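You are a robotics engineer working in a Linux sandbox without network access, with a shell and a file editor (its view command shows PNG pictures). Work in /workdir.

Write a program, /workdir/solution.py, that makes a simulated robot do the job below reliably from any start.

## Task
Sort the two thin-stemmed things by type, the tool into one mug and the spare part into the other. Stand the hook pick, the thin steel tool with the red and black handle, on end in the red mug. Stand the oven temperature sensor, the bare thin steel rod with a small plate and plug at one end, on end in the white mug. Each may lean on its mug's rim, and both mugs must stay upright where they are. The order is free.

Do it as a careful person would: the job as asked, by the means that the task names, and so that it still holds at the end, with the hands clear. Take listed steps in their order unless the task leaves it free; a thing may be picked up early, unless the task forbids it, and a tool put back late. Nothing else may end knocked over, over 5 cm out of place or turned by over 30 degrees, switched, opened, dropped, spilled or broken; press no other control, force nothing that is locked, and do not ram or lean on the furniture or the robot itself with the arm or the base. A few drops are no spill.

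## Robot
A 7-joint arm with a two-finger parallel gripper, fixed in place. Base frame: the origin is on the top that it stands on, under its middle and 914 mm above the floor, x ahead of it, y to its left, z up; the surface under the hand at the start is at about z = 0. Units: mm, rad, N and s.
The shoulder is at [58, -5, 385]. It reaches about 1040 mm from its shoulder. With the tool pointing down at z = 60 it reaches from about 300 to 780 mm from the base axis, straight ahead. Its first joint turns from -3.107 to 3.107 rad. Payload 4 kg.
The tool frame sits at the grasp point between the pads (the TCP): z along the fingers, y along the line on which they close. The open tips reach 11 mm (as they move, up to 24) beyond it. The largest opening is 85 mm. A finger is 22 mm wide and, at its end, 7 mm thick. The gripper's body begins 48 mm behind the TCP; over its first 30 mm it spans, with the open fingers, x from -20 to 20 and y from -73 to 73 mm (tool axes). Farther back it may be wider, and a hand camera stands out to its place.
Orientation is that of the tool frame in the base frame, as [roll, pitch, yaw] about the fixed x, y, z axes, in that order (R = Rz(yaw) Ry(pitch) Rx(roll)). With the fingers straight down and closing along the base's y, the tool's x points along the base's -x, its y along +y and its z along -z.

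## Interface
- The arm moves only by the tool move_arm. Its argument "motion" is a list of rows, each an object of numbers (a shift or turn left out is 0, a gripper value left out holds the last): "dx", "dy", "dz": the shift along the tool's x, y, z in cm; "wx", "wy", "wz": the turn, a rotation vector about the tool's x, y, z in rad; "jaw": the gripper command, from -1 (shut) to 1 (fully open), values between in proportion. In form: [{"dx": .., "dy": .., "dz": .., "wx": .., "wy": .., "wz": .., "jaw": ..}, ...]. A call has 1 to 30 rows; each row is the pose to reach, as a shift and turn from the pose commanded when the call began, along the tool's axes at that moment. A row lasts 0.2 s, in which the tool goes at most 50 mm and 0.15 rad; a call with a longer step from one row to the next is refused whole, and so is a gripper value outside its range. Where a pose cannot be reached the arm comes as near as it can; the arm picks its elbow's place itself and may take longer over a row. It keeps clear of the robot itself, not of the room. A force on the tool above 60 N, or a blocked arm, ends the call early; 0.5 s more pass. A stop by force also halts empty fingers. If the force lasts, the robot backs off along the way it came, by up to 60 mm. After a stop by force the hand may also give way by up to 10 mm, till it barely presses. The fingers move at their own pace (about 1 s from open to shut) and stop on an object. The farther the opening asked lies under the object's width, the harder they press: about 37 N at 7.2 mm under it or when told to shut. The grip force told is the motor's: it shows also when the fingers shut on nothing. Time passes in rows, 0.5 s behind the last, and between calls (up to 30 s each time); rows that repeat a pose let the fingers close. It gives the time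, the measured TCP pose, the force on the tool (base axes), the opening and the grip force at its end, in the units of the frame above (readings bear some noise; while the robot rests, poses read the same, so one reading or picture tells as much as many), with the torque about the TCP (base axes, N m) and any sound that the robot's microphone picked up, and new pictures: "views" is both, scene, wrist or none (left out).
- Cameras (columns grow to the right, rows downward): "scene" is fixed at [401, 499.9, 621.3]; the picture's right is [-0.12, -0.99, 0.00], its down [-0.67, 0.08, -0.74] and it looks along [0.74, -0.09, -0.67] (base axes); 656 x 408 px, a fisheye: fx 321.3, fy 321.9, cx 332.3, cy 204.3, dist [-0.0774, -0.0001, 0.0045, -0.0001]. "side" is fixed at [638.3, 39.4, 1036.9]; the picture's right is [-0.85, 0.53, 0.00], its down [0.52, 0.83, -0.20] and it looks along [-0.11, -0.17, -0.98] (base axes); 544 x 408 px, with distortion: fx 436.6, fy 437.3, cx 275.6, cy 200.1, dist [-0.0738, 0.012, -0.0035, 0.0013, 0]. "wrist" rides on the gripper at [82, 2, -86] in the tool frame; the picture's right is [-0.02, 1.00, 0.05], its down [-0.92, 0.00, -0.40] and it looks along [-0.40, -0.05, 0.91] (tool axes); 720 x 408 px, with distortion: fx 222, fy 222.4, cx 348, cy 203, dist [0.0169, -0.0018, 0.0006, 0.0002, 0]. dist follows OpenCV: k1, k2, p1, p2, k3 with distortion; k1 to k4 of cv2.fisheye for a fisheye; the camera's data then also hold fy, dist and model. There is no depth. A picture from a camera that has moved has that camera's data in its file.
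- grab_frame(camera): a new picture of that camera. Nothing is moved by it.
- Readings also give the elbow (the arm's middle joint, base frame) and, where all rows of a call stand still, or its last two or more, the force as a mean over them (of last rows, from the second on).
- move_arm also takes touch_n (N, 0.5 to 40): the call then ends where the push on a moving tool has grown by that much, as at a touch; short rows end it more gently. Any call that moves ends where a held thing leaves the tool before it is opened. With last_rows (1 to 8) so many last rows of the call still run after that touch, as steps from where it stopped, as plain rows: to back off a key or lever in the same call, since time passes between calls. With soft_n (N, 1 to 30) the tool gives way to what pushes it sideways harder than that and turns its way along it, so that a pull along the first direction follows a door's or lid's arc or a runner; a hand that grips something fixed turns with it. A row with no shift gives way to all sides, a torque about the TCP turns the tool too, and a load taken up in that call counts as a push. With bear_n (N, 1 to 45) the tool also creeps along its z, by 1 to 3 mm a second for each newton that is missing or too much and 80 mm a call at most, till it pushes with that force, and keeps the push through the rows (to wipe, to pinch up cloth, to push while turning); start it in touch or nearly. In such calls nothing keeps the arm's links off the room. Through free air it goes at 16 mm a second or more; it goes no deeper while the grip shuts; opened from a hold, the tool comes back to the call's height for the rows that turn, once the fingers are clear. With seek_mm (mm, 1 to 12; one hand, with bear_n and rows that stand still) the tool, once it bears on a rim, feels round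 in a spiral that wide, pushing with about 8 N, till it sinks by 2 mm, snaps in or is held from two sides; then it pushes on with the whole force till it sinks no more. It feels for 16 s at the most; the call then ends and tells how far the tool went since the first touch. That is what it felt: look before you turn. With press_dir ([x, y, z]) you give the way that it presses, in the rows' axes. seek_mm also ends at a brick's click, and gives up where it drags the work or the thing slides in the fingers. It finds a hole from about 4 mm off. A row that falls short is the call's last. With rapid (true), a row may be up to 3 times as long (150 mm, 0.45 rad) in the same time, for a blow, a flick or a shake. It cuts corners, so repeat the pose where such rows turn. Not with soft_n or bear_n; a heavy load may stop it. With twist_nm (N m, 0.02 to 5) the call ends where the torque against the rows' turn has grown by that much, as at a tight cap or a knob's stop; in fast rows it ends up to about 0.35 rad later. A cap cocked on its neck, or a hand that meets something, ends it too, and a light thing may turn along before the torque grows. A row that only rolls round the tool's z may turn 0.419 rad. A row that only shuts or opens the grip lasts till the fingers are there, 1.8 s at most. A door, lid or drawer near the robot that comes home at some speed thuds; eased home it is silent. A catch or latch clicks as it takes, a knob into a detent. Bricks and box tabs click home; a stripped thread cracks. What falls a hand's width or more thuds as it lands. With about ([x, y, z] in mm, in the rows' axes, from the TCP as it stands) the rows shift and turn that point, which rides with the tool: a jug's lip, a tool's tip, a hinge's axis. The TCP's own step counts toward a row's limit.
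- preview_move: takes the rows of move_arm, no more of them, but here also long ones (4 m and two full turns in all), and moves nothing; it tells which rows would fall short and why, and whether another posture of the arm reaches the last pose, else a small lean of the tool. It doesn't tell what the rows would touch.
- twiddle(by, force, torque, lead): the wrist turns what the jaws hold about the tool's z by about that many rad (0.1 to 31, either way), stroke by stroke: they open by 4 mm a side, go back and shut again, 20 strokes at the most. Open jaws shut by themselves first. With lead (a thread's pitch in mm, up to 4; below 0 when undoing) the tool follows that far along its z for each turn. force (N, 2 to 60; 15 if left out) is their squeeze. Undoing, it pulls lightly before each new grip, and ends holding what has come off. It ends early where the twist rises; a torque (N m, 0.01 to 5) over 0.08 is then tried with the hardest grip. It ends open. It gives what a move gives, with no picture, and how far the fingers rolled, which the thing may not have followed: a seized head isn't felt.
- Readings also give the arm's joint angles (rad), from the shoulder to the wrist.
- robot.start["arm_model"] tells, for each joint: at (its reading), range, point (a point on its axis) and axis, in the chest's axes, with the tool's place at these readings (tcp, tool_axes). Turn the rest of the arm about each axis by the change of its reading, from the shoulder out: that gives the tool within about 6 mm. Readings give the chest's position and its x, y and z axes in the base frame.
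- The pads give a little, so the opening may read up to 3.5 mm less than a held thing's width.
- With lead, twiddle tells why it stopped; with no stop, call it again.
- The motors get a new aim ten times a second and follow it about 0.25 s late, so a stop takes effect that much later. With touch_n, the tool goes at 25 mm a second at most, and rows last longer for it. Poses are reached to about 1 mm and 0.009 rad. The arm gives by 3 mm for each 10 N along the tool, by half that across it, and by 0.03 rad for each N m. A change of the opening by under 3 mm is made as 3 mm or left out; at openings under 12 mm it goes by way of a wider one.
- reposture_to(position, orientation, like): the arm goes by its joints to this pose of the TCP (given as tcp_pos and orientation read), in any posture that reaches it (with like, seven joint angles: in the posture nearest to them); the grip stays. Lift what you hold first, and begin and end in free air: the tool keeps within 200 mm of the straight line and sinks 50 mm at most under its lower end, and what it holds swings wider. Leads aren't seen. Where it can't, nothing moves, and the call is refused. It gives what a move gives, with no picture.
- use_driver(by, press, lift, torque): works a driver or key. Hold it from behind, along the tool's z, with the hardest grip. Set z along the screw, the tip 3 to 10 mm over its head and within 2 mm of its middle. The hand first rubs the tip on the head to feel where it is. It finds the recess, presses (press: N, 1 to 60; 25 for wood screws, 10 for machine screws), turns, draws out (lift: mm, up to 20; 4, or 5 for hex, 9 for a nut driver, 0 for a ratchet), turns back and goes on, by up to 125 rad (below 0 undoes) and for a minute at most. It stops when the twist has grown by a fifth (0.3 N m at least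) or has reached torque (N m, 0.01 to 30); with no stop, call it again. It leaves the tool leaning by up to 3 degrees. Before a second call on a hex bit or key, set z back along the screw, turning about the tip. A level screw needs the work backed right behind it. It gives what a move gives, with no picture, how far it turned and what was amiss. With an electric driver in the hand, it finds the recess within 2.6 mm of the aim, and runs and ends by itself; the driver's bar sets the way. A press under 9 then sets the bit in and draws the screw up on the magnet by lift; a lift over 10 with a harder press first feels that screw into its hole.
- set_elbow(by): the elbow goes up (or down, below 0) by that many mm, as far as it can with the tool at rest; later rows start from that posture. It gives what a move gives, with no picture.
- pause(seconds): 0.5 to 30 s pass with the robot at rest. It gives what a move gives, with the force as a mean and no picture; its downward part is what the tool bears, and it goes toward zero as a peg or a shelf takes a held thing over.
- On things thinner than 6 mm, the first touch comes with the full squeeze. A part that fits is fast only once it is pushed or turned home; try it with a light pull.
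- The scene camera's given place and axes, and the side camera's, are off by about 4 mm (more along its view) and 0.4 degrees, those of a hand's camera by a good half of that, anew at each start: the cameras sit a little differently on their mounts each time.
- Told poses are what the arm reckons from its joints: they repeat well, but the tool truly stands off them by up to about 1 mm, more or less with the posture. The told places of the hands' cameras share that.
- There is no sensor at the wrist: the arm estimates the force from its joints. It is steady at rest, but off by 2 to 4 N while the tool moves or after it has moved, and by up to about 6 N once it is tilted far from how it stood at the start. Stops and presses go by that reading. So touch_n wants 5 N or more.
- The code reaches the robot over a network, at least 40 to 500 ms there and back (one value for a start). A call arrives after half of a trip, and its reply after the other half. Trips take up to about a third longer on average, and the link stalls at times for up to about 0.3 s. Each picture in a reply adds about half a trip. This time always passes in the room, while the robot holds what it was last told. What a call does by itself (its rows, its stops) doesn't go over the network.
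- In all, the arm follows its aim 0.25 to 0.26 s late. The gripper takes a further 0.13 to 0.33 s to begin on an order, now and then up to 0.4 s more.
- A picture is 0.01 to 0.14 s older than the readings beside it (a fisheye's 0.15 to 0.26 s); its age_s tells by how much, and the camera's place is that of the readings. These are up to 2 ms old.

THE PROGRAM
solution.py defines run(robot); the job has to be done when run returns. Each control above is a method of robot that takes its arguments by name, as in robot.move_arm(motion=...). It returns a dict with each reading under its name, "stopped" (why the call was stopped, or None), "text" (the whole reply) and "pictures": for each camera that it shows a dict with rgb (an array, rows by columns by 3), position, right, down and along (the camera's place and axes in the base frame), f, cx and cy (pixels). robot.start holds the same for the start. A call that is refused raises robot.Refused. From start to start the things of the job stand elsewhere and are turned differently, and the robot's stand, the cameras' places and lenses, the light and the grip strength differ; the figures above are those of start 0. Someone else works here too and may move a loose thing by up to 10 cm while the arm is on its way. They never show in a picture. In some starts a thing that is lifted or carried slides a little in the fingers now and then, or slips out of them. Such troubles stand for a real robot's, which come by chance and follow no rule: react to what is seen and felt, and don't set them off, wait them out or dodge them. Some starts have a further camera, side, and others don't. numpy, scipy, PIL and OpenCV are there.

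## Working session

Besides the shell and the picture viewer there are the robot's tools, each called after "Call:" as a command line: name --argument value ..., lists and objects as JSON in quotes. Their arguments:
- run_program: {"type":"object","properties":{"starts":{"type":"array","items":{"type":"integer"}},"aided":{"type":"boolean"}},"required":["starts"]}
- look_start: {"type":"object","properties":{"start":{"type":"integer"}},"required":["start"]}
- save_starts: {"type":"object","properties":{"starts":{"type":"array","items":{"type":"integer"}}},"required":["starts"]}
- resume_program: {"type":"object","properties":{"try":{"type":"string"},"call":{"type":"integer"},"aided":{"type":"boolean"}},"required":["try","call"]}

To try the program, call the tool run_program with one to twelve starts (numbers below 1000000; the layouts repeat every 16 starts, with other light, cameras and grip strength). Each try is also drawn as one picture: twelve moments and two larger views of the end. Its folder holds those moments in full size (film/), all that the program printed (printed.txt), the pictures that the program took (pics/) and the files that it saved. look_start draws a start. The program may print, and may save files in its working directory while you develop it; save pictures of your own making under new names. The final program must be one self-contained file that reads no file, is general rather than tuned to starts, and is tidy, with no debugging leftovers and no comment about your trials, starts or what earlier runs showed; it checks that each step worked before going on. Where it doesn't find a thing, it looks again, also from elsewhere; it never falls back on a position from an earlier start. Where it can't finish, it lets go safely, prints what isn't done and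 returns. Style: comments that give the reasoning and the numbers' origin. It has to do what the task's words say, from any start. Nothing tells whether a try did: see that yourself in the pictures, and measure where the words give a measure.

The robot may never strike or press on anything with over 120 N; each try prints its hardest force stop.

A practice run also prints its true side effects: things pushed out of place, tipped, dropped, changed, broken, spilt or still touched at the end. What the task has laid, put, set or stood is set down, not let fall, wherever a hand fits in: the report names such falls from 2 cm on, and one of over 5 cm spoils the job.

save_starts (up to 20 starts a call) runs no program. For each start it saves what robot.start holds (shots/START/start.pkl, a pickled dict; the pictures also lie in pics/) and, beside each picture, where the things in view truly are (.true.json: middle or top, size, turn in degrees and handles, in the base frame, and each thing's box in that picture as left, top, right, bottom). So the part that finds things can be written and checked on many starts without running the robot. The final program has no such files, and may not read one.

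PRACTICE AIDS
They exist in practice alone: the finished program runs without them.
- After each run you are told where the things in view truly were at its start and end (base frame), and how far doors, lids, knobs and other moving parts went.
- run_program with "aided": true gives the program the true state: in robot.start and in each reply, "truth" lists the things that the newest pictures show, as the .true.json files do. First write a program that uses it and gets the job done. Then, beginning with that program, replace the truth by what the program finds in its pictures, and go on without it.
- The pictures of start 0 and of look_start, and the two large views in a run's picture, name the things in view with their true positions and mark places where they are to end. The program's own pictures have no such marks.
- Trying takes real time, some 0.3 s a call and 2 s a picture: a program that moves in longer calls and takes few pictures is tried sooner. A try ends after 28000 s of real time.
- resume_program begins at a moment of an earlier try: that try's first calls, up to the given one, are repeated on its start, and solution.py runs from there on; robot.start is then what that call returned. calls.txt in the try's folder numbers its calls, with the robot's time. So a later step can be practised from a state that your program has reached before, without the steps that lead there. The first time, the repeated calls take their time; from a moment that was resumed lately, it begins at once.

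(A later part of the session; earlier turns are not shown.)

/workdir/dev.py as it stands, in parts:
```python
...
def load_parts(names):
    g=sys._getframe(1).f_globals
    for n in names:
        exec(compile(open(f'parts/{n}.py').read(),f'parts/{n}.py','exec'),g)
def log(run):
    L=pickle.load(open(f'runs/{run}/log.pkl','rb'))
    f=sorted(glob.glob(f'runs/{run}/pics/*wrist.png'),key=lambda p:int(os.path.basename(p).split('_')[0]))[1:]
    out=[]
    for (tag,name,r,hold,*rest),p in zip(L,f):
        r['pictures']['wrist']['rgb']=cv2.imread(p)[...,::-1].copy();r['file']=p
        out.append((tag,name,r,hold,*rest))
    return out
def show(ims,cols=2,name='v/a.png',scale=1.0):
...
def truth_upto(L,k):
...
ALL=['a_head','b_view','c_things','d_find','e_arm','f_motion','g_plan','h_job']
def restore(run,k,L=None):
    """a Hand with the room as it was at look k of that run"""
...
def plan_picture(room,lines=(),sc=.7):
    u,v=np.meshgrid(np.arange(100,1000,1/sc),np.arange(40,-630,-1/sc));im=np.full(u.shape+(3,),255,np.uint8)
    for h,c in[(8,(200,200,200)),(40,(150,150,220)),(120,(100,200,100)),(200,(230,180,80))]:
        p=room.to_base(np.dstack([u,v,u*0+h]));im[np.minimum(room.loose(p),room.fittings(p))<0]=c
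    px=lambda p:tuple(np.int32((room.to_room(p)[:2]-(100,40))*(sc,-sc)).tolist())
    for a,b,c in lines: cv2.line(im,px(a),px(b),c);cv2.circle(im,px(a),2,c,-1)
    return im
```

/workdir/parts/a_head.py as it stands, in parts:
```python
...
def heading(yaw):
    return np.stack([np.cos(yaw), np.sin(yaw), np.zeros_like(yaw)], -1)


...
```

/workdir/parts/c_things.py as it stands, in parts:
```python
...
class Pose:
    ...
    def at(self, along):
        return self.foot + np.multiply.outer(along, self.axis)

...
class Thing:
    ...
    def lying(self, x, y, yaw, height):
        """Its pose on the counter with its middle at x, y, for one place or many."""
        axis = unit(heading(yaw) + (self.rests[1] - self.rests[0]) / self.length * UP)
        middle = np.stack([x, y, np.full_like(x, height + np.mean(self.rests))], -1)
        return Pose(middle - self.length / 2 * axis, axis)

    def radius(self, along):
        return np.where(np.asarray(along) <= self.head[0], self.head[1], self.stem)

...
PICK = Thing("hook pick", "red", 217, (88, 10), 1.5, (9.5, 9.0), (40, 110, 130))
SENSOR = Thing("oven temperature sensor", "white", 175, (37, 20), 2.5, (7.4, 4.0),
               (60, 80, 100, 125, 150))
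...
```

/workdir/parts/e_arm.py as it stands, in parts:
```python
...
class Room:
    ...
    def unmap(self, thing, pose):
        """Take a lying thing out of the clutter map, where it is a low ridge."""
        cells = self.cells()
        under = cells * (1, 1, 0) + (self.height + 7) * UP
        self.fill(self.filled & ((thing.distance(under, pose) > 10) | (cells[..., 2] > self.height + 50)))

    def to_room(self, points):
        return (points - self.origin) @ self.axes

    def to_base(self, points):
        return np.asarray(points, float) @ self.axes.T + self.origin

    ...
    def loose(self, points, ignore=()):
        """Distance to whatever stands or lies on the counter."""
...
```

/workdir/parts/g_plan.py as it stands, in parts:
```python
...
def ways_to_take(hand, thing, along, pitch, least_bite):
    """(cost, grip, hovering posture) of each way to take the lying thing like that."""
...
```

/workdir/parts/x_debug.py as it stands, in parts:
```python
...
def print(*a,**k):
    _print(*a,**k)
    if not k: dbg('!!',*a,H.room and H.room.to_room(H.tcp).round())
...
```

Call:
run_program --starts '[1,4,5,9,13,14,15,23]' --aided true

```text
start 1: the program ran to its end; ended at 387 s after 145 calls; force stops 0; side effects: none; picture: runs/009_start1/film.png
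truly, at the start (base frame, mm): hook pick middle [591.0, -237.0, 7.0], turned -75.0 degrees; mug middle [470.0, 67.0, 44.0], turned -167.0 degrees; oven temperature sensor middle [769.0, -226.0, 3.0], turned 68.0 degrees; mug middle [458.0, -78.0, 44.0], turned 59.0 degrees; driver chuck middle [554.0, -16.0, 195.0], turned to -0.0 degrees (shut 0.0, open 360.0); impact driver middle [624.0, 31.0, 137.0], turned -146.0 degrees; battery pack middle [628.0, 34.0, 17.0], turned -146.0 degrees; range knob middle [661.0, -73.0, 11.0], turned -142.0 degrees; knob bezel middle [695.0, 1.0, 1.0], turned -132.0 degrees; range knob middle [738.0, -53.0, 11.0], turned 136.0 degrees
truly, at the end (base frame, mm): hook pick middle [473.0, 37.0, 105.0], turned -111.0 degrees; mug middle [470.0, 67.0, 44.0], turned -167.0 degrees; oven temperature sensor middle [461.0, -119.0, 86.0], turned 120.0 degrees; mug middle [458.0, -78.0, 44.0], turned 59.0 degrees; driver chuck middle [554.0, -16.0, 195.0], turned to -0.0 degrees (shut 0.0, open 360.0); impact driver middle [624.0, 31.0, 137.0], turned -146.0 degrees; battery pack middle [628.0, 34.0, 17.0], turned -146.0 degrees; range knob middle [661.0, -73.0, 11.0], turned -142.0 degrees; knob bezel middle [695.0, 1.0, 1.0], turned -132.0 degrees; range knob middle [738.0, -53.0, 11.0], turned 136.0 degrees
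truly, parts that move: driver chuck turns from 0 (shut) to 360 (open) degrees: -0 at the start, -0 to -0 on the way, -0 at the end; direction switch slides from -4 (shut) to 4 (open) mm: -4 at the start, -4 to -4 on the way, -4 at the end; driver trigger slides from 0 (shut) to 7 (open) mm: -0 at the start, -0 to -0 on the way, -0 at the end; battery pack release button turns from 0 (shut) to 14 (open) degrees: -0 at the start, -0 to -0 on the way, -0 at the end; microwave start key slides from 0 (shut) to 2 (open) mm: -0 at the start, -0 to -0 on the way, -0 at the end; pliers handle turns from 0 (shut) to 32 (open) degrees: 0 at the start, 0 to 0 on the way, 0 at the end; corkscrew button slides from 0 (shut) to 2 (open) mm: -0 at the start, -0 to -0 on the way, -0 at the end; baking drawer slides from 0 (shut) to 400 (open) mm: 0 at the start, 0 to 0 on the way, 0 at the end
Looking again: the oven temperature sensor is not where it was.
Looking again: the oven temperature sensor slipped out of the fingers.

start 4: the program ran to its end; ended at 301 s after 121 calls; force stops 0; side effects: none; picture: runs/009_start4/film.png
truly, at the start (base frame, mm): hook pick middle [296.0, -499.0, 9.0], turned -130.0 degrees; mug middle [291.0, -214.0, 47.0], turned 150.0 degrees; oven temperature sensor middle [343.0, -635.0, 5.0], turned -140.0 degrees; mug middle [151.0, -344.0, 47.0], turned 146.0 degrees; driver chuck middle [400.0, -191.0, 197.0], turned to 0.0 degrees (shut 0.0, open 360.0); direction switch middle [449.0, -260.0, 173.0], slid to -4.0 (shut -4.0, open 4.0); driver trigger middle [435.0, -246.0, 154.0], slid to -0.0 (shut 0.0, open 7.0); impact driver middle [445.0, -262.0, 140.0], turned 123.0 degrees; battery pack middle [448.0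, -266.0, 19.0], turned 123.0 degrees
truly, at the end (base frame, mm): hook pick middle [278.0, -247.0, 106.0], turned -132.0 degrees; mug middle [291.0, -214.0, 47.0], turned 150.0 degrees; oven temperature sensor middle [138.0, -357.0, 88.0], turned 16.0 degrees; mug middle [151.0, -344.0, 47.0], turned 146.0 degrees; driver chuck middle [400.0, -191.0, 197.0], turned to 0.0 degrees (shut 0.0, open 360.0); direction switch middle [449.0, -260.0, 173.0], slid to -4.0 (shut -4.0, open 4.0); driver trigger middle [435.0, -246.0, 154.0], slid to -0.0 (shut 0.0, open 7.0); impact driver middle [445.0, -262.0, 140.0], turned 123.0 degrees; battery pack middle [448.0, -266.0, 19.0], turned 123.0 degrees
truly, parts that move: driver chuck turns from 0 (shut) to 360 (open) degrees: 0 at the start, 0 to 0 on the way, 0 at the end; direction switch slides from -4 (shut) to 4 (open) mm: -4 at the start, -4 to -4 on the way, -4 at the end; driver trigger slides from 0 (shut) to 7 (open) mm: -0 at the start, -0 to -0 on the way, -0 at the end; microwave start key slides from 0 (shut) to 2 (open) mm: -0 at the start, -0 to -0 on the way, -0 at the end; microwave nine key slides from 0 (shut) to 2 (open) mm: -0 at the start, -0 to -0 on the way, -0 at the end; microwave zero key slides from 0 (shut) to 2 (open) mm: -0 at the start, -0 to -0 on the way, -0 at the end; microwave six key slides from 0 (shut) to 2 (open) mm: -0 at the start, -0 to -0 on the way, -0 at the end; battery pack release button turns from 0 (shut) to 14 (open) degrees: -0 at the start, -0 to -0 on the way, -0 at the end
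Looking again: the fingers missed the oven temperature sensor.
Looking again: the oven temperature sensor slipped out of the fingers.

start 5: the program ran to its end; ended at 367 s after 134 calls; force stops 0; side effects: none; picture: runs/009_start5/film.png
truly, at the start (base frame, mm): hook pick middle [679.0, -111.0, 6.0], turned -73.0 degrees; mug middle [507.0, 116.0, 44.0], turned -39.0 degrees; oven temperature sensor middle [834.0, -134.0, 2.0], turned -104.0 degrees; mug middle [496.0, -100.0, 44.0], turned 121.0 degrees; driver chuck middle [554.0, 147.0, 194.0], turned to -0.0 degrees (shut 0.0, open 360.0); direction switch middle [638.0, 161.0, 170.0], slid to -4.0 (shut -4.0, open 4.0); driver trigger middle [618.0, 155.0, 151.0], slid to -0.0 (shut 0.0, open 7.0); impact driver middle [638.0, 157.0, 137.0], turned -173.0 degrees; battery pack middle [642.0, 158.0, 16.0], turned -173.0 degrees
truly, at the end (base frame, mm): hook pick middle [456.0, 129.0, 104.0], turned 177.0 degrees; mug middle [507.0, 116.0, 44.0], turned -39.0 degrees; oven temperature sensor middle [490.0, -138.0, 85.0], turned 60.0 degrees; mug middle [496.0, -100.0, 44.0], turned 121.0 degrees; driver chuck middle [554.0, 147.0, 194.0], turned to -0.0 degrees (shut 0.0, open 360.0); direction switch middle [638.0, 161.0, 170.0], slid to -4.0 (shut -4.0, open 4.0); driver trigger middle [618.0, 155.0, 151.0], slid to -0.0 (shut 0.0, open 7.0); impact driver middle [638.0, 157.0, 137.0], turned -173.0 degrees; battery pack middle [642.0, 158.0, 16.0], turned -173.0 degrees
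truly, parts that move: driver chuck turns from 0 (shut) to 360 (open) degrees: -0 at the start, -0 to -0 on the way, -0 at the end; direction switch slides from -4 (shut) to 4 (open) mm: -4 at the start, -4 to -4 on the way, -4 at the end; driver trigger slides from 0 (shut) to 7 (open) mm: -0 at the start, -0 to -0 on the way, -0 at the end; microwave start key slides from 0 (shut) to 2 (open) mm: -0 at the start, -0 to -0 on the way, -0 at the end; microwave nine key slides from 0 (shut) to 2 (open) mm: -0 at the start, -0 to -0 on the way, -0 at the end; microwave six key slides from 0 (shut) to 2 (open) mm: -0 at the start, -0 to -0 on the way, -0 at the end; microwave zero key slides from 0 (shut) to 2 (open) mm: -0 at the start, -0 to -0 on the way, -0 at the end; microwave eight key slides from 0 (shut) to 2 (open) mm: -0 at the start, -0 to -0 on the way, -0 at the end
Looking again: the oven temperature sensor slipped out of the fingers.
Looking again: the oven temperature sensor slipped out of the fingers.

start 9: the program ran to its end; ended at 432 s after 163 calls; force stops 0; side effects: none; picture: runs/009_start9/film.png
truly, at the start (base frame, mm): hook pick middle [648.0, -253.0, 6.0], turned -79.0 degrees; mug middle [507.0, -25.0, 43.0], turned -64.0 degrees; oven temperature sensor middle [745.0, -285.0, 2.0], turned 101.0 degrees; mug middle [443.0, -254.0, 43.0], turned -166.0 degrees; driver chuck middle [543.0, 33.0, 194.0], turned to -0.0 degrees (shut 0.0, open 360.0); direction switch middle [626.0, 15.0, 170.0], slid to -4.0 (shut -4.0, open 4.0); driver trigger middle [605.0, 16.0, 151.0], slid to -0.0 (shut 0.0, open 7.0); impact driver middle [624.0, 11.0, 136.0], turned 165.0 degrees; battery pack middle [629.0,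 10.0, 16.0], turned 165.0 degrees; battery pack release button middle [683.0, -4.0, 23.0], turned to -0.0 degrees (shut 0.0, open 14.0)
truly, at the end (base frame, mm): hook pick middle [482.0, -41.0, 105.0], turned -113.0 degrees; mug middle [507.0, -25.0, 43.0], turned -64.0 degrees; oven temperature sensor middle [470.0, -277.0, 87.0], turned 105.0 degrees; mug middle [443.0, -254.0, 43.0], turned -166.0 degrees; driver chuck middle [543.0, 33.0, 194.0], turned to -0.0 degrees (shut 0.0, open 360.0); direction switch middle [626.0, 15.0, 170.0], slid to -4.0 (shut -4.0, open 4.0); driver trigger middle [605.0, 16.0, 151.0], slid to -0.0 (shut 0.0, open 7.0); impact driver middle [624.0, 11.0, 136.0], turned 165.0 degrees; battery pack middle [629.0, 10.0, 16.0], turned 165.0 degrees; battery pack release button middle [683.0, -4.0, 23.0], turned to -0.0 degrees (shut 0.0, open 14.0)
truly, parts that move: driver chuck turns from 0 (shut) to 360 (open) degrees: -0 at the start, -0 to -0 on the way, -0 at the end; direction switch slides from -4 (shut) to 4 (open) mm: -4 at the start, -4 to -4 on the way, -4 at the end; driver trigger slides from 0 (shut) to 7 (open) mm: -0 at the start, -0 to -0 on the way, -0 at the end; battery pack release button turns from 0 (shut) to 14 (open) degrees: -0 at the start, -0 to -0 on the way, -0 at the end; pliers handle turns from 0 (shut) to 32 (open) degrees: -0 at the start, -0 to -0 on the way, -0 at the end; baking drawer slides from 0 (shut) to 400 (open) mm: 0 at the start, 0 to 0 on the way, 0 at the end; corkscrew button slides from 0 (shut) to 2 (open) mm: -0 at the start, -0 to -0 on the way, -0 at the end; mixer whisk turns from 0 (shut) to 360 (open) degrees: -0 at the start, -0 to -0 on the way, -0 at the end
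Looking again: the oven temperature sensor slipped out of the fingers.
Looking again: the oven temperature sensor slipped out of the fingers.
Looking again: the oven temperature sensor slipped out of the fingers.

start 13: the program ran to its end; ended at 584 s after 212 calls; force stops 0; side effects: none; picture: runs/009_start13/film.png
truly, at the start (base frame, mm): hook pick middle [642.0, -176.0, 0.0], turned -63.0 degrees; mug middle [446.0, -11.0, 38.0], turned -122.0 degrees; oven temperature sensor middle [846.0, -213.0, -4.0], turned 83.0 degrees; mug middle [432.0, -143.0, 38.0], turned -177.0 degrees; driver chuck middle [580.0, 36.0, 188.0], turned to -0.0 degrees (shut 0.0, open 360.0); driver trigger middle [630.0, 77.0, 145.0], slid to -0.0 (shut 0.0, open 7.0); direction switch middle [643.0, 93.0, 164.0], slid to -4.0 (shut -4.0, open 4.0); impact driver middle [645.0, 90.0, 131.0], turned -141.0 degrees; range knob middle [676.0, -11.0, 4.0], turned -118.0 degrees; battery pack middle [648.0, 93.0, 10.0], turned -141.0 degrees; battery pack release button middle [692.0, 128.0, 17.0], turned to -0.0 degrees (shut 0.0, open 14.0); milk frother middle [309.0, -445.0, 159.0], turned 159.0 degrees; knob bezel middle [735.0, 43.0, -6.0], turned -157.0 degrees; outlet reset button middle [349.0, -494.0, 238.0], slid to 0.0 (shut 0.0, open 2.0); outlet test button middle [349.0, -494.0, 226.0], slid to -0.0 (shut 0.0, open 2.0); range knob middle [777.0, -20.0, 4.0], turned 150.0 degrees
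truly, at the end (base frame, mm): hook pick middle [437.0, -27.0, 98.0], turned -118.0 degrees; mug middle [446.0, -10.0, 38.0], turned -122.0 degrees; oven temperature sensor middle [426.0, -157.0, 79.0], turned 30.0 degrees; mug middle [432.0, -143.0, 38.0], turned -177.0 degrees; driver chuck middle [580.0, 36.0, 188.0], turned to -0.0 degrees (shut 0.0, open 360.0); driver trigger middle [630.0, 77.0, 145.0], slid to -0.0 (shut 0.0, open 7.0); direction switch middle [643.0, 93.0, 164.0], slid to -4.0 (shut -4.0, open 4.0); impact driver middle [645.0, 90.0, 131.0], turned -141.0 degrees; range knob middle [676.0, -11.0, 4.0], turned -118.0 degrees; battery pack middle [648.0, 93.0, 10.0], turned -141.0 degrees; battery pack release button middle [692.0, 128.0, 17.0], turned to -0.0 degrees (shut 0.0, open 14.0); milk frother middle [309.0, -445.0, 159.0], turned 159.0 degrees; knob bezel middle [735.0, 43.0, -6.0], turned -157.0 degrees; outlet reset button middle [349.0, -494.0, 238.0], slid to 0.0 (shut 0.0, open 2.0); outlet test button middle [349.0, -494.0, 226.0], slid to -0.0 (shut 0.0, open 2.0)
truly, parts that move: driver chuck turns from 0 (shut) to 360 (open) degrees: -0 at the start, -0 to -0 on the way, -0 at the end; driver trigger slides from 0 (shut) to 7 (open) mm: -0 at the start, -0 to -0 on the way, -0 at the end; direction switch slides from -4 (shut) to 4 (open) mm: -4 at the start, -4 to -4 on the way, -4 at the end; battery pack release button turns from 0 (shut) to 14 (open) degrees: -0 at the start, -0 to -0 on the way, -0 at the end; outlet reset button slides from 0 (shut) to 2 (open) mm: 0 at the start, 0 to 0 on the way, 0 at the end; outlet test button slides from 0 (shut) to 2 (open) mm: -0 at the start, -0 to -0 on the way, -0 at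 the end; plate wall cupboard door turns from 0 (shut) to 105 (open) degrees: 0 at the start, 0 to 0 on the way, 0 at the end; microwave start key slides from 0 (shut) to 2 (open) mm: -0 at the start, -0 to -0 on the way, -0 at the end
Looking again: the oven temperature sensor is not where it was.
Looking again: the oven temperature sensor slipped out of the fingers.
Looking again: the oven temperature sensor slipped out of the fingers.
Looking again: the hook pick slipped out of the fingers.
Looking again: a move ended early: the held thing left the tool; the commanded pose is now the measured one.

start 14: the program ran to its end; ended at 344 s after 148 calls; force stops 0; side effects: none; picture: runs/009_start14/film.png
truly, at the start (base frame, mm): hook pick middle [319.0, -487.0, 7.0], turned -124.0 degrees; mug middle [327.0, -205.0, 44.0], turned -53.0 degrees; oven temperature sensor middle [381.0, -635.0, 3.0], turned 158.0 degrees; mug middle [146.0, -338.0, 44.0], turned 60.0 degrees; driver chuck middle [381.0, -257.0, 195.0], turned to -0.0 degrees (shut 0.0, open 360.0); direction switch middle [465.0, -271.0, 171.0], slid to -4.0 (shut -4.0, open 4.0); driver trigger middle [444.0, -271.0, 152.0], slid to -0.0 (shut 0.0, open 7.0); impact driver middle [463.0, -275.0, 138.0], turned 168.0 degrees; battery pack middle [468.0, -276.0, 17.0], turned 168.0 degrees
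truly, at the end (base frame, mm): hook pick middle [279.0, -193.0, 105.0], turned 179.0 degrees; mug middle [327.0, -205.0, 44.0], turned -53.0 degrees; oven temperature sensor middle [112.0, -367.0, 87.0], turned 30.0 degrees; mug middle [146.0, -338.0, 44.0], turned 60.0 degrees; driver chuck middle [381.0, -257.0, 195.0], turned to -0.0 degrees (shut 0.0, open 360.0); direction switch middle [465.0, -271.0, 171.0], slid to -4.0 (shut -4.0, open 4.0); driver trigger middle [444.0, -271.0, 152.0], slid to -0.0 (shut 0.0, open 7.0); impact driver middle [463.0, -275.0, 138.0], turned 168.0 degrees; battery pack middle [468.0, -276.0, 17.0], turned 168.0 degrees
truly, parts that move: driver chuck turns from 0 (shut) to 360 (open) degrees: -0 at the start, -0 to -0 on the way, -0 at the end; direction switch slides from -4 (shut) to 4 (open) mm: -4 at the start, -4 to -4 on the way, -4 at the end; driver trigger slides from 0 (shut) to 7 (open) mm: -0 at the start, -0 to -0 on the way, -0 at the end; plate wall cupboard door turns from 0 (shut) to 105 (open) degrees: 0 at the start, 0 to 0 on the way, 0 at the end; battery pack release button turns from 0 (shut) to 14 (open) degrees: -0 at the start, -0 to -0 on the way, -0 at the end; pliers handle turns from 0 (shut) to 32 (open) degrees: 0 at the start, 0 to 0 on the way, 0 at the end; microwave start key slides from 0 (shut) to 2 (open) mm: -0 at the start, -0 to -0 on the way, -0 at the end; microwave nine key slides from 0 (shut) to 2 (open) mm: -0 at the start, -0 to -0 on the way, -0 at the end
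Looking again: the oven temperature sensor is not where it was.
Looking again: the hook pick slipped out of the fingers.

start 15: the program ran to its end; ended at 276 s after 129 calls; force stops 0; side effects: none; picture: runs/009_start15/film.png
truly, at the start (base frame, mm): hook pick middle [559.0, -212.0, 7.0], turned -86.0 degrees; mug middle [379.0, -43.0, 45.0], turned -119.0 degrees; oven temperature sensor middle [740.0, -220.0, 3.0], turned -106.0 degrees; mug middle [354.0, -166.0, 45.0], turned 180.0 degrees; driver chuck middle [464.0, 29.0, 195.0], turned to -0.0 degrees (shut 0.0, open 360.0); direction switch middle [547.0, 45.0, 171.0], slid to -4.0 (shut -4.0, open 4.0); impact driver middle [547.0, 41.0, 138.0], turned -172.0 degrees; battery pack middle [551.0, 42.0, 17.0], turned -172.0 degrees; knob bezel middle [653.0, 25.0, 1.0], turned -130.0 degrees; range knob middle [622.0, -76.0, 12.0], turned -149.0 degrees; range knob middle [700.0, -27.0, 12.0], turned 138.0 degrees; knob bezel middle [758.0, 53.0, 1.0], turned -94.0 degrees; pliers middle [757.0, -3.0, 4.0], turned 144.0 degrees
truly, at the end (base frame, mm): hook pick middle [350.0, -28.0, 105.0], turned 179.0 degrees; mug middle [379.0, -43.0, 45.0], turned -119.0 degrees; oven temperature sensor middle [348.0, -181.0, 87.0], turned 30.0 degrees; mug middle [354.0, -166.0, 45.0], turned 180.0 degrees; driver chuck middle [464.0, 29.0, 195.0], turned to -0.0 degrees (shut 0.0, open 360.0); direction switch middle [547.0, 45.0, 171.0], slid to -4.0 (shut -4.0, open 4.0); impact driver middle [547.0, 41.0, 138.0], turned -172.0 degrees; battery pack middle [551.0, 42.0, 17.0], turned -172.0 degrees; knob bezel middle [653.0, 25.0, 1.0], turned -130.0 degrees; range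 knob middle [622.0, -76.0, 12.0], turned -149.0 degrees; range knob middle [700.0, -27.0, 12.0], turned 138.0 degrees; knob bezel middle [758.0, 53.0, 1.0], turned -94.0 degrees; pliers middle [757.0, -3.0, 4.0], turned 144.0 degrees
truly, parts that move: driver chuck turns from 0 (shut) to 360 (open) degrees: -0 at the start, -0 to -0 on the way, -0 at the end; direction switch slides from -4 (shut) to 4 (open) mm: -4 at the start, -4 to -4 on the way, -4 at the end; microwave start key slides from 0 (shut) to 2 (open) mm: -0 at the start, -0 to -0 on the way, -0 at the end; driver trigger slides from 0 (shut) to 7 (open) mm: -0 at the start, -0 to -0 on the way, -0 at the end; microwave nine key slides from 0 (shut) to 2 (open) mm: -0 at the start, -0 to -0 on the way, -0 at the end; microwave six key slides from 0 (shut) to 2 (open) mm: -0 at the start, -0 to -0 on the way, -0 at the end; microwave zero key slides from 0 (shut) to 2 (open) mm: -0 at the start, -0 to -0 on the way, -0 at the end; microwave eight key slides from 0 (shut) to 2 (open) mm: -0 at the start, -0 to -0 on the way, -0 at the end
Looking again: the hook pick slipped out of the fingers.

start 23: the program ran to its end; ended at 304 s after 123 calls; force stops 0; side effects: none; picture: runs/009_start23/film.png
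truly, at the start (base frame, mm): hook pick middle [215.0, -540.0, 3.0], turned -134.0 degrees; mug middle [271.0, -251.0, 40.0], turned 127.0 degrees; oven temperature sensor middle [358.0, -678.0, -1.0], turned 112.0 degrees; mug middle [117.0, -366.0, 40.0], turned 108.0 degrees; driver chuck middle [325.0, -309.0, 191.0], turned to -0.0 degrees (shut 0.0, open 360.0); driver trigger middle [387.0, -328.0, 148.0], slid to -0.0 (shut 0.0, open 7.0); impact driver middle [405.0, -334.0, 133.0], turned 163.0 degrees; battery pack middle [410.0, -335.0, 13.0], turned 163.0 degrees; range knob middle [410.0, -459.0, 7.0], turned 165.0 degrees; battery pack release button middle [463.0, -352.0, 20.0], turned to -0.0 degrees (shut 0.0, open 14.0); knob bezel middle [453.0, -438.0, -3.0], turned -180.0 degrees; milk frother middle [-211.0, -417.0, 162.0], turned 120.0 degrees; electric corkscrew middle [-220.0, -324.0, 157.0], turned 170.0 degrees; range knob middle [429.0, -550.0, 7.0], turned 105.0 degrees
truly, at the end (base frame, mm): hook pick middle [254.0, -239.0, 98.0], turned 142.0 degrees; mug middle [271.0, -251.0, 40.0], turned 127.0 degrees; oven temperature sensor middle [95.0, -383.0, 81.0], turned 1.0 degrees; mug middle [117.0, -366.0, 40.0], turned 108.0 degrees; driver chuck middle [325.0, -309.0, 191.0], turned to -0.0 degrees (shut 0.0, open 360.0); driver trigger middle [387.0, -328.0, 148.0], slid to -0.0 (shut 0.0, open 7.0); impact driver middle [405.0, -334.0, 133.0], turned 163.0 degrees; battery pack middle [410.0, -335.0, 13.0], turned 163.0 degrees; range knob middle [410.0, -459.0, 7.0], turned 165.0 degrees; battery pack release button middle [463.0, -352.0, 20.0], turned to -0.0 degrees (shut 0.0, open 14.0); knob bezel middle [453.0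, -438.0, -3.0], turned -180.0 degrees; milk frother middle [-211.0, -417.0, 162.0], turned 120.0 degrees; electric corkscrew middle [-220.0, -324.0, 157.0], turned 170.0 degrees; range knob middle [429.0, -550.0, 7.0], turned 105.0 degrees
truly, parts that move: driver chuck turns from 0 (shut) to 360 (open) degrees: -0 at the start, -0 to -0 on the way, -0 at the end; driver trigger slides from 0 (shut) to 7 (open) mm: -0 at the start, -0 to -0 on the way, -0 at the end; battery pack release button turns from 0 (shut) to 14 (open) degrees: -0 at the start, -0 to -0 on the way, -0 at the end; microwave start key slides from 0 (shut) to 2 (open) mm: -0 at the start, -0 to -0 on the way, -0 at the end; microwave nine key slides from 0 (shut) to 2 (open) mm: -0 at the start, -0 to -0 on the way, -0 at the end; direction switch slides from -4 (shut) to 4 (open) mm: -4 at the start, -4 to -4 on the way, -4 at the end; microwave zero key slides from 0 (shut) to 2 (open) mm: -0 at the start, -0 to -0 on the way, -0 at the end; microwave six key slides from 0 (shut) to 2 (open) mm: -0 at the start, -0 to -0 on the way, -0 at the end
```

```bash
cd /workdir && cat > summ.py <<'E'
import sys,glob,re
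for d in sorted(glob.glob(f'runs/{sys.argv[1]}*'),key=lambda p:int(p.split('start')[1])):
    o=[];tag=''
    for l in open(d+'/debug.txt'):
        w=l.split()
        if l[0]=='[': tag=w[1];k=w[0];last=w
        elif w[0]=='fit' and tag=='locate' and l.strip()[-1]==']': o.append('L'+w[2])
        elif w[0]=='fit' and tag=='take': o.append('H'+w[2])
        elif w[0]=='GRIP': o.append(f'<{w[1][0]}{w[-6]} {w[-5]} {w[-4]} c{w[-1]}>')
        elif w[0]=='depth': o.append('d'+w[1])
        elif w[0]=='held': o.append('h'+w[1])
        elif w[0]=='stem': o.append('s'+w[1][:3])
        elif w[0] in('LAY','STAND'): o.append(w[0]+w[-1])
        elif w[0]=='!!': o.append(f'!{k}'+next((x for x in('slip','missed','not where','left the') if x in l),l[17:70])+re.sub(r'[ .]+',',',l[l.rindex('['):].strip()))
        elif w[0] in('no','MOVED','go') or w[0]=='STOP' and 'left the' not in l: o.append(l.strip()[:70])
        elif w[0]=='rims' and tag=='survey': o.append('SURVEY')
        elif w[0]=='rims' and w[1]=='[]': o.append('norim')
    print(d[5:],f'{last[2]}s real{last[4]}:',*o)
E
python summ.py 009; grep -B8 -A6 missed runs/009_start4/debug.txt | cut -c1-150
```

```text
009_start1 368.2s real483: SURVEY L0.92 <o125 p0 r-8 c5945> H0.62 ![5]not where[,757,-359,65,] L0.43 L0.82 <o80 p-15 r0 c4536> H0.67 d-1.5 LAY2649 d-1.7 L0.89 <o125 p22 r0 c2613> H0.40 d0.3 ![12]slip[,340,-164,61,] L0.86 <o125 p22 r0 c2593> H0.43 d0.6 h0.55 STAND805 h0.35 STAND388 h0.29 d3.8 s1.1 s1.1 L0.91 <h125 p0 r16 c3881> H0.82 d-2.1 h0.82 STAND737 h0.66 d4.0 s0.9 s0.6 s1.1 s1.1
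009_start4 281.6s real422: SURVEY L0.64 <o125 p22 r0 c2938> H0.59 d9.1 ![5]missed[,689,-348,66,] L0.55 L0.54 <o60 p15 r12 c5070> H0.55 d8.2 ![9]slip[,680,-389,56,] L0.81 <o125 p22 r0 c2832> H0.64 d-0.3 h0.43 STAND482 h0.33 d2.9 s1.0 s0.5 L0.94 <h125 p0 r16 c3844> H0.68 d-1.4 h0.77 STAND899 h0.68 d2.2 s0.9 s0.9 s1.0 s0.5
009_start5 347.3s real463: SURVEY L0.66 <o60 p15 r12 c4838> H0.61 d0.5 LAY2029 d1.1 L0.87 <o125 p22 r0 c2796> H0.72 d-0.0 ![9]slip[,803,-331,66,] L0.84 <o125 p22 r0 c2827> H0.72 d0.0 ![12]slip[,803,-327,66,] L0.80 <o125 p22 r0 c2845> H0.72 d-0.0 h0.52 STAND394 h0.42 d2.5 s1.0 s0.5 L0.57 <h125 p0 r16 c4736> H0.73 d-1.2 h0.77 STAND1352 h0.72 d0.3 s1.2 s0.6 s1.2 s0.5
009_start9 413.1s real555: SURVEY L0.81 <o100 p-15 r0 c4333> H0.54 d-0.8 ![6]slip[,771,-377,65,] L0.83 <o60 p-15 r0 c4038> H0.53 d0.2 LAY2329 d-2.4 L0.85 <o125 p22 r0 c2462> H0.56 d0.1 ![12]slip[,412,-182,103,] L0.84 L0.84 <o125 p8 r0 c3040> H0.64 d0.2 ![16]slip[,486,-301,154,] L0.64 L0.61 <o125 p8 r0 c3832> H0.49 d0.1 h0.58 STAND711 h0.50 d-3.1 s1.0 s1.1 L0.99 <h125 p0 r12 c5303> H0.75 d-0.9 go took 4s h0.83 STAND1247 h0.69 d3.1 s1.0 s1.2 s0.5 s0.7
009_start13 579.6s real726: SURVEY L0.79 <o60 p0 r-16 c5524> H0.74 d0.7 LAY1947 d-1.1 L0.64 <o125 p22 r0 c2945> H0.62 ![8]not where[,621,-386,66,] L0.61 L0.61 <o125 p22 r0 c2693> H0.57 d-0.2 ![12]slip[,631,-315,94,] L0.60 L0.52 <o125 p8 r0 c3754> H0.56 d-8.5 ![16]slip[,635,-327,64,] L0.57 <o80 p15 r0 c3523> H0.59 d9.0 LAY1425 d9.1 L0.88 <o125 p22 r0 c2610> H0.81 d0.4 h0.49 STAND586 h0.43 d-0.0 s1.1 s0.8 L1.08 <h125 p0 r12 c3793> H0.84 d-0.8 ![29]slip[,601,-290,117,] ![29]left the[,601,-290,117,] SURVEY L0.73 L0.99 <h125 p0 r16 c3958> H0.81 d-1.8 h0.65 STAND643 h0.74 d3.7 s1.0 s0.7 s0.9 s0.8
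009_start14 336.8s real495: SURVEY L0.57 <o125 p0 r8 c5176> H0.32 ![5]not where[,731,-396,65,] L0.62 L0.59 <o60 p15 r16 c5684> H0.59 d-3.4 LAY2313 d-2.1 L0.90 <o125 p22 r0 c2681> H0.72 d-0.1 h0.58 STAND461 h0.55 d0.2 s0.9 s0.5 L1.03 <h125 p0 r16 c4298> H0.72 d-1.1 ![19]slip[,551,-313,110,] L0.96 L1.04 <h125 p0 r16 c3932> H0.81 d-2.1 h0.78 STAND919 h0.78 d3.1 s1.3 s1.0 s0.7 s0.8
009_start15 260.2s real368: SURVEY L0.56 <o125 p8 r4 c3701> H0.63 d2.1 h0.61 STAND634 h0.53 STAND467 h0.54 d-4.4 s1.2 s1.0 L1.02 <h125 p8 r20 c4111> H0.88 d-1.5 ![14]slip[,518,-293,123,] L1.14 L1.17 <h125 p8 r20 c3927> H0.92 d-2.6 h0.73 STAND1089 h0.56 STAND1280 h0.71 STAND773 h0.73 d4.3 s1.3 s0.7 s0.9 s0.4 s0.7
009_start23 298.3s real421: SURVEY L0.76 <o60 p0 r0 c4599> H0.80 d3.9 LAY2453 d3.7 L0.89 <o125 p22 r0 c2620> H0.74 d0.3 h0.52 STAND510 h0.56 d4.0 s1.1 s0.7 L1.17 <h125 p0 r20 c4595> H0.89 d-1.7 h0.79 STAND1374 h0.71 d2.9 s1.2 s1.2 s1.1 s0.6
  fit oven 0.76 [ 348. -619.   14.] -140 
  fit oven 0.77 [ 346. -624.   14.] -140 
[4] locate 34.5 real 52 eye [ 634. -338.  295.] w 85.1
  fit oven 0.64 [ 348. -629.   14.] -140 [([343.0, -635.0, 5.0], -140.0, 1)]
  GRIP oven temperature sensor 125 p22 r0 b5.0 171 2938
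[5] take 42.9 real 63 eye [ 684. -382.  169.] w 40.3
  fit oven 0.59 [ 349. -632.   14.] -139 [([343.0, -635.0, 5.0], -140.0, 1)]
  depth 9.1 [0.4, 1.5, 0.0]
!! Looking again: the fingers missed the oven temperature sensor. [ 689. -348.   66.]
[6] locate 60.9 real 86 eye [ 650. -343.  263.] w 24.1
  fit oven 0.55 [ 415. -656.   14.] -135 [([408.0, -665.0, 5.0], -135.0, 1)]
[7] locate 65.9 real 93 eye [ 710. -336.  289.] w 24.1
  fit oven 0.54 [ 418. -655.   14.] -135 [([408.0, -665.0, 5.0], -135.0, 1)]
  GRIP oven temperature sensor 60 p15 r12 b3.9 234 5070
[8] take 98.3 real 169 eye [ 714. -432.  162.] w 40.0
```

```bash
cd /workdir && cat > t_k.py <<'E'
from dev import *
ims=[]
for a in sys.argv[1:]:
    run,ks=a.split(':');f=sorted(glob.glob(f'runs/{run}/pics/*wrist.png'),key=lambda p:int(os.path.basename(p).split('_')[0]))[1:]
    for k in ks.split(','):
        im=cv2.imread(f[int(k)])[...,::-1].copy();cv2.putText(im,f'{run[9:]}:{k}',(5,20),0,.7,(0,255,0),2);ims.append(im)
show(ims,3 if len(ims)!=4 else 2,scale=.62)
E
sed -n '/^\[13\]/,/^\[19\]/p' runs/009_start13/debug.txt | cut -c1-130; python t_k.py 009_start13:14,15,16,17 009_start1:15,18
```

```text
[13] locate 187.8 real 274 eye [ 649. -213.  237.] w 0.0
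  fit oven 0.60 [ 687. -170.   -4.] -2 [([687.0, -169.0, 3.0], -5.0, 4)]
[14] locate 191.8 real 280 eye [ 632. -257.  270.] w 0.0
  fit oven 0.52 [ 687. -168.   -4.] -2 [([687.0, -169.0, 3.0], -5.0, 4)]
  GRIP oven temperature sensor 125 p8 r0 b5.0 20 3754
[15] take 203.1 real 293 eye [ 690. -343.  159.] w 40.0
  fit oven 0.56 [ 690. -165.   -4.] -5 [([687.0, -169.0, 3.0], -5.0, 4)]
  depth -8.5 [0.1, -0.3, 0.6]
[16] take 215.8 real 308 eye [ 696. -341.  127.] w 5.8
  height -1.0 end 902 [-10.0, -10.0]
!! Looking again: the oven temperature sensor slipped out of the fingers. [ 635. -327.   64.]
[17] locate 225.7 real 321 eye [ 647. -283.  269.] w 0.0
  fit oven 0.57 [ 685. -163.    5.] -3 [([683.0, -165.0, 3.0], -5.0, 4)]
  GRIP oven temperature sensor 80 p15 r0 b5.8 444 3523
[18] take 251.8 real 366 eye [ 719. -342.  166.] w 40.0
  fit oven 0.59 [ 683. -162.    5.] -5 [([683.0, -165.0, 3.0], -5.0, 4)]
  depth 9.0 [1.2, 0.8, 2.0]
[19] take 265.4 real 380 eye [ 718. -342.  117.] w 5.8
```

View /workdir/v/a.png

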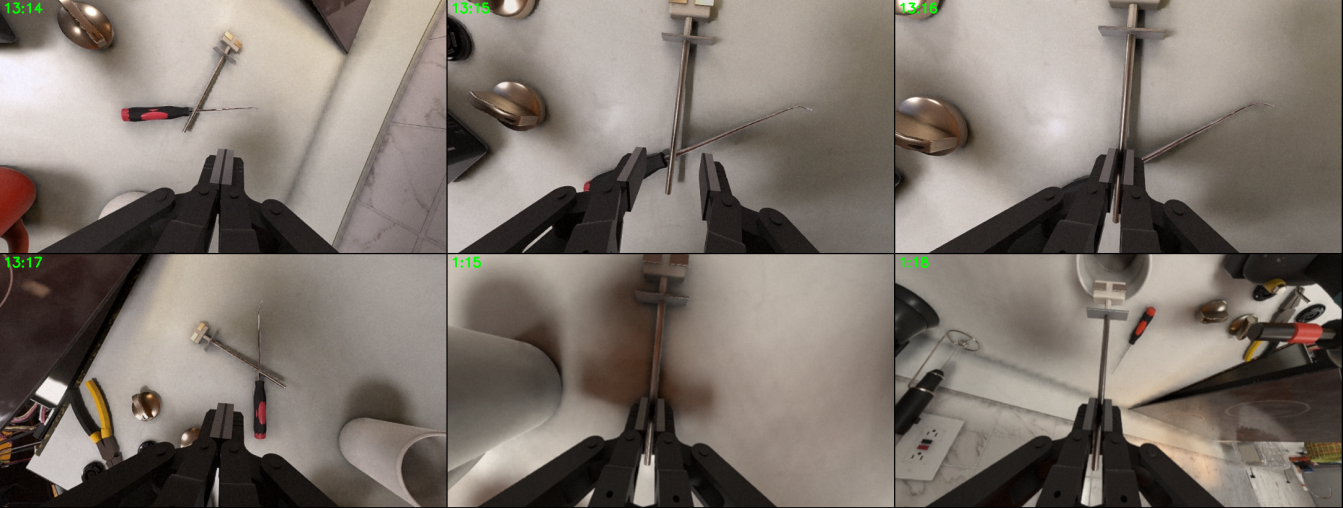

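```bash
cd /workdir && export OMP_NUM_THREADS=1 OPENBLAS_NUM_THREADS=1 && cat > t_feas.py <<'E'
from dev import *
load_parts(ALL);np.set_printoptions(precision=0,suppress=True,linewidth=200)
from multiprocessing import Pool
def one(run):
    L=log(run);hand=restore(run,5,L);room=hand.room;rng=np.random.default_rng(1);T=truth_upto(L,4);lines=[];n={};base={}
    for th in(PICK,SENSOR):
        t=T[th.name];base[th]=np.array(t['centre'],float),np.radians(t['yaw'])+np.pi*(th is SENSOR);room.things[th]=th.lying(*base[th][0][:2],base[th][1],room.height);room.unmap(th,room.things[th])
    for th in(SENSOR,PICK):
      for kind in('move','drop'):
        got=0
        while got<12:
            c,y=base[th]
            if kind=='move': c=c+rng.uniform(50,100)*heading(rng.uniform(0,7));y+=rng.uniform(-.2,.2)
            else: c=room.to_base((rng.uniform(330,room.end-120),rng.uniform(-470,-130),0));y=rng.uniform(0,7)
            p=th.lying(c[0],c[1],y,room.height);s=np.linspace(0,th.length,20);pts=p.at(s)
            if (room.loose(pts,[th])-th.radius(s)).min()<3 or (room.to_room(pts)[:,0]+th.radius(s)).max()>room.end+5: continue
            got+=1;room.things[th]=p
            ok=any(ways_to_take(hand,th,a,pi,1.0) for a in th.handholds for pi in np.radians([0,-15,15,-30,30]))
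            n[th.name[0]+kind]=n.get(th.name[0]+kind,0)+(not ok)
            if not ok: lines.append((pts[0],pts[-1],(255,0,0) if th is SENSOR else (0,0,255)))
      del room.things[th]
    return run,n,plan_picture(room,lines,.36)
R=Pool().map(one,[os.path.basename(d) for a in sys.argv[1:] for d in sorted(glob.glob(f'runs/{a}*'))],1)
for r in R: print(r[:2])
show([r[2] for r in R],4)
E
time python t_feas.py 009
```

```text
('009_start1', {'omove': 0, 'odrop': 0, 'hmove': 0, 'hdrop': 0})
('009_start13', {'omove': 1, 'odrop': 0, 'hmove': 0, 'hdrop': 0})
('009_start14', {'omove': 0, 'odrop': 0, 'hmove': 0, 'hdrop': 0})
('009_start15', {'omove': 0, 'odrop': 1, 'hmove': 0, 'hdrop': 0})
('009_start23', {'omove': 0, 'odrop': 0, 'hmove': 0, 'hdrop': 0})
('009_start4', {'omove': 0, 'odrop': 0, 'hmove': 0, 'hdrop': 0})
('009_start5', {'omove': 0, 'odrop': 0, 'hmove': 0, 'hdrop': 0})
('009_start9', {'omove': 0, 'odrop': 0, 'hmove': 0, 'hdrop': 0})
real	0m39.855s
user	1m8.085s
sys	0m0.504s
```

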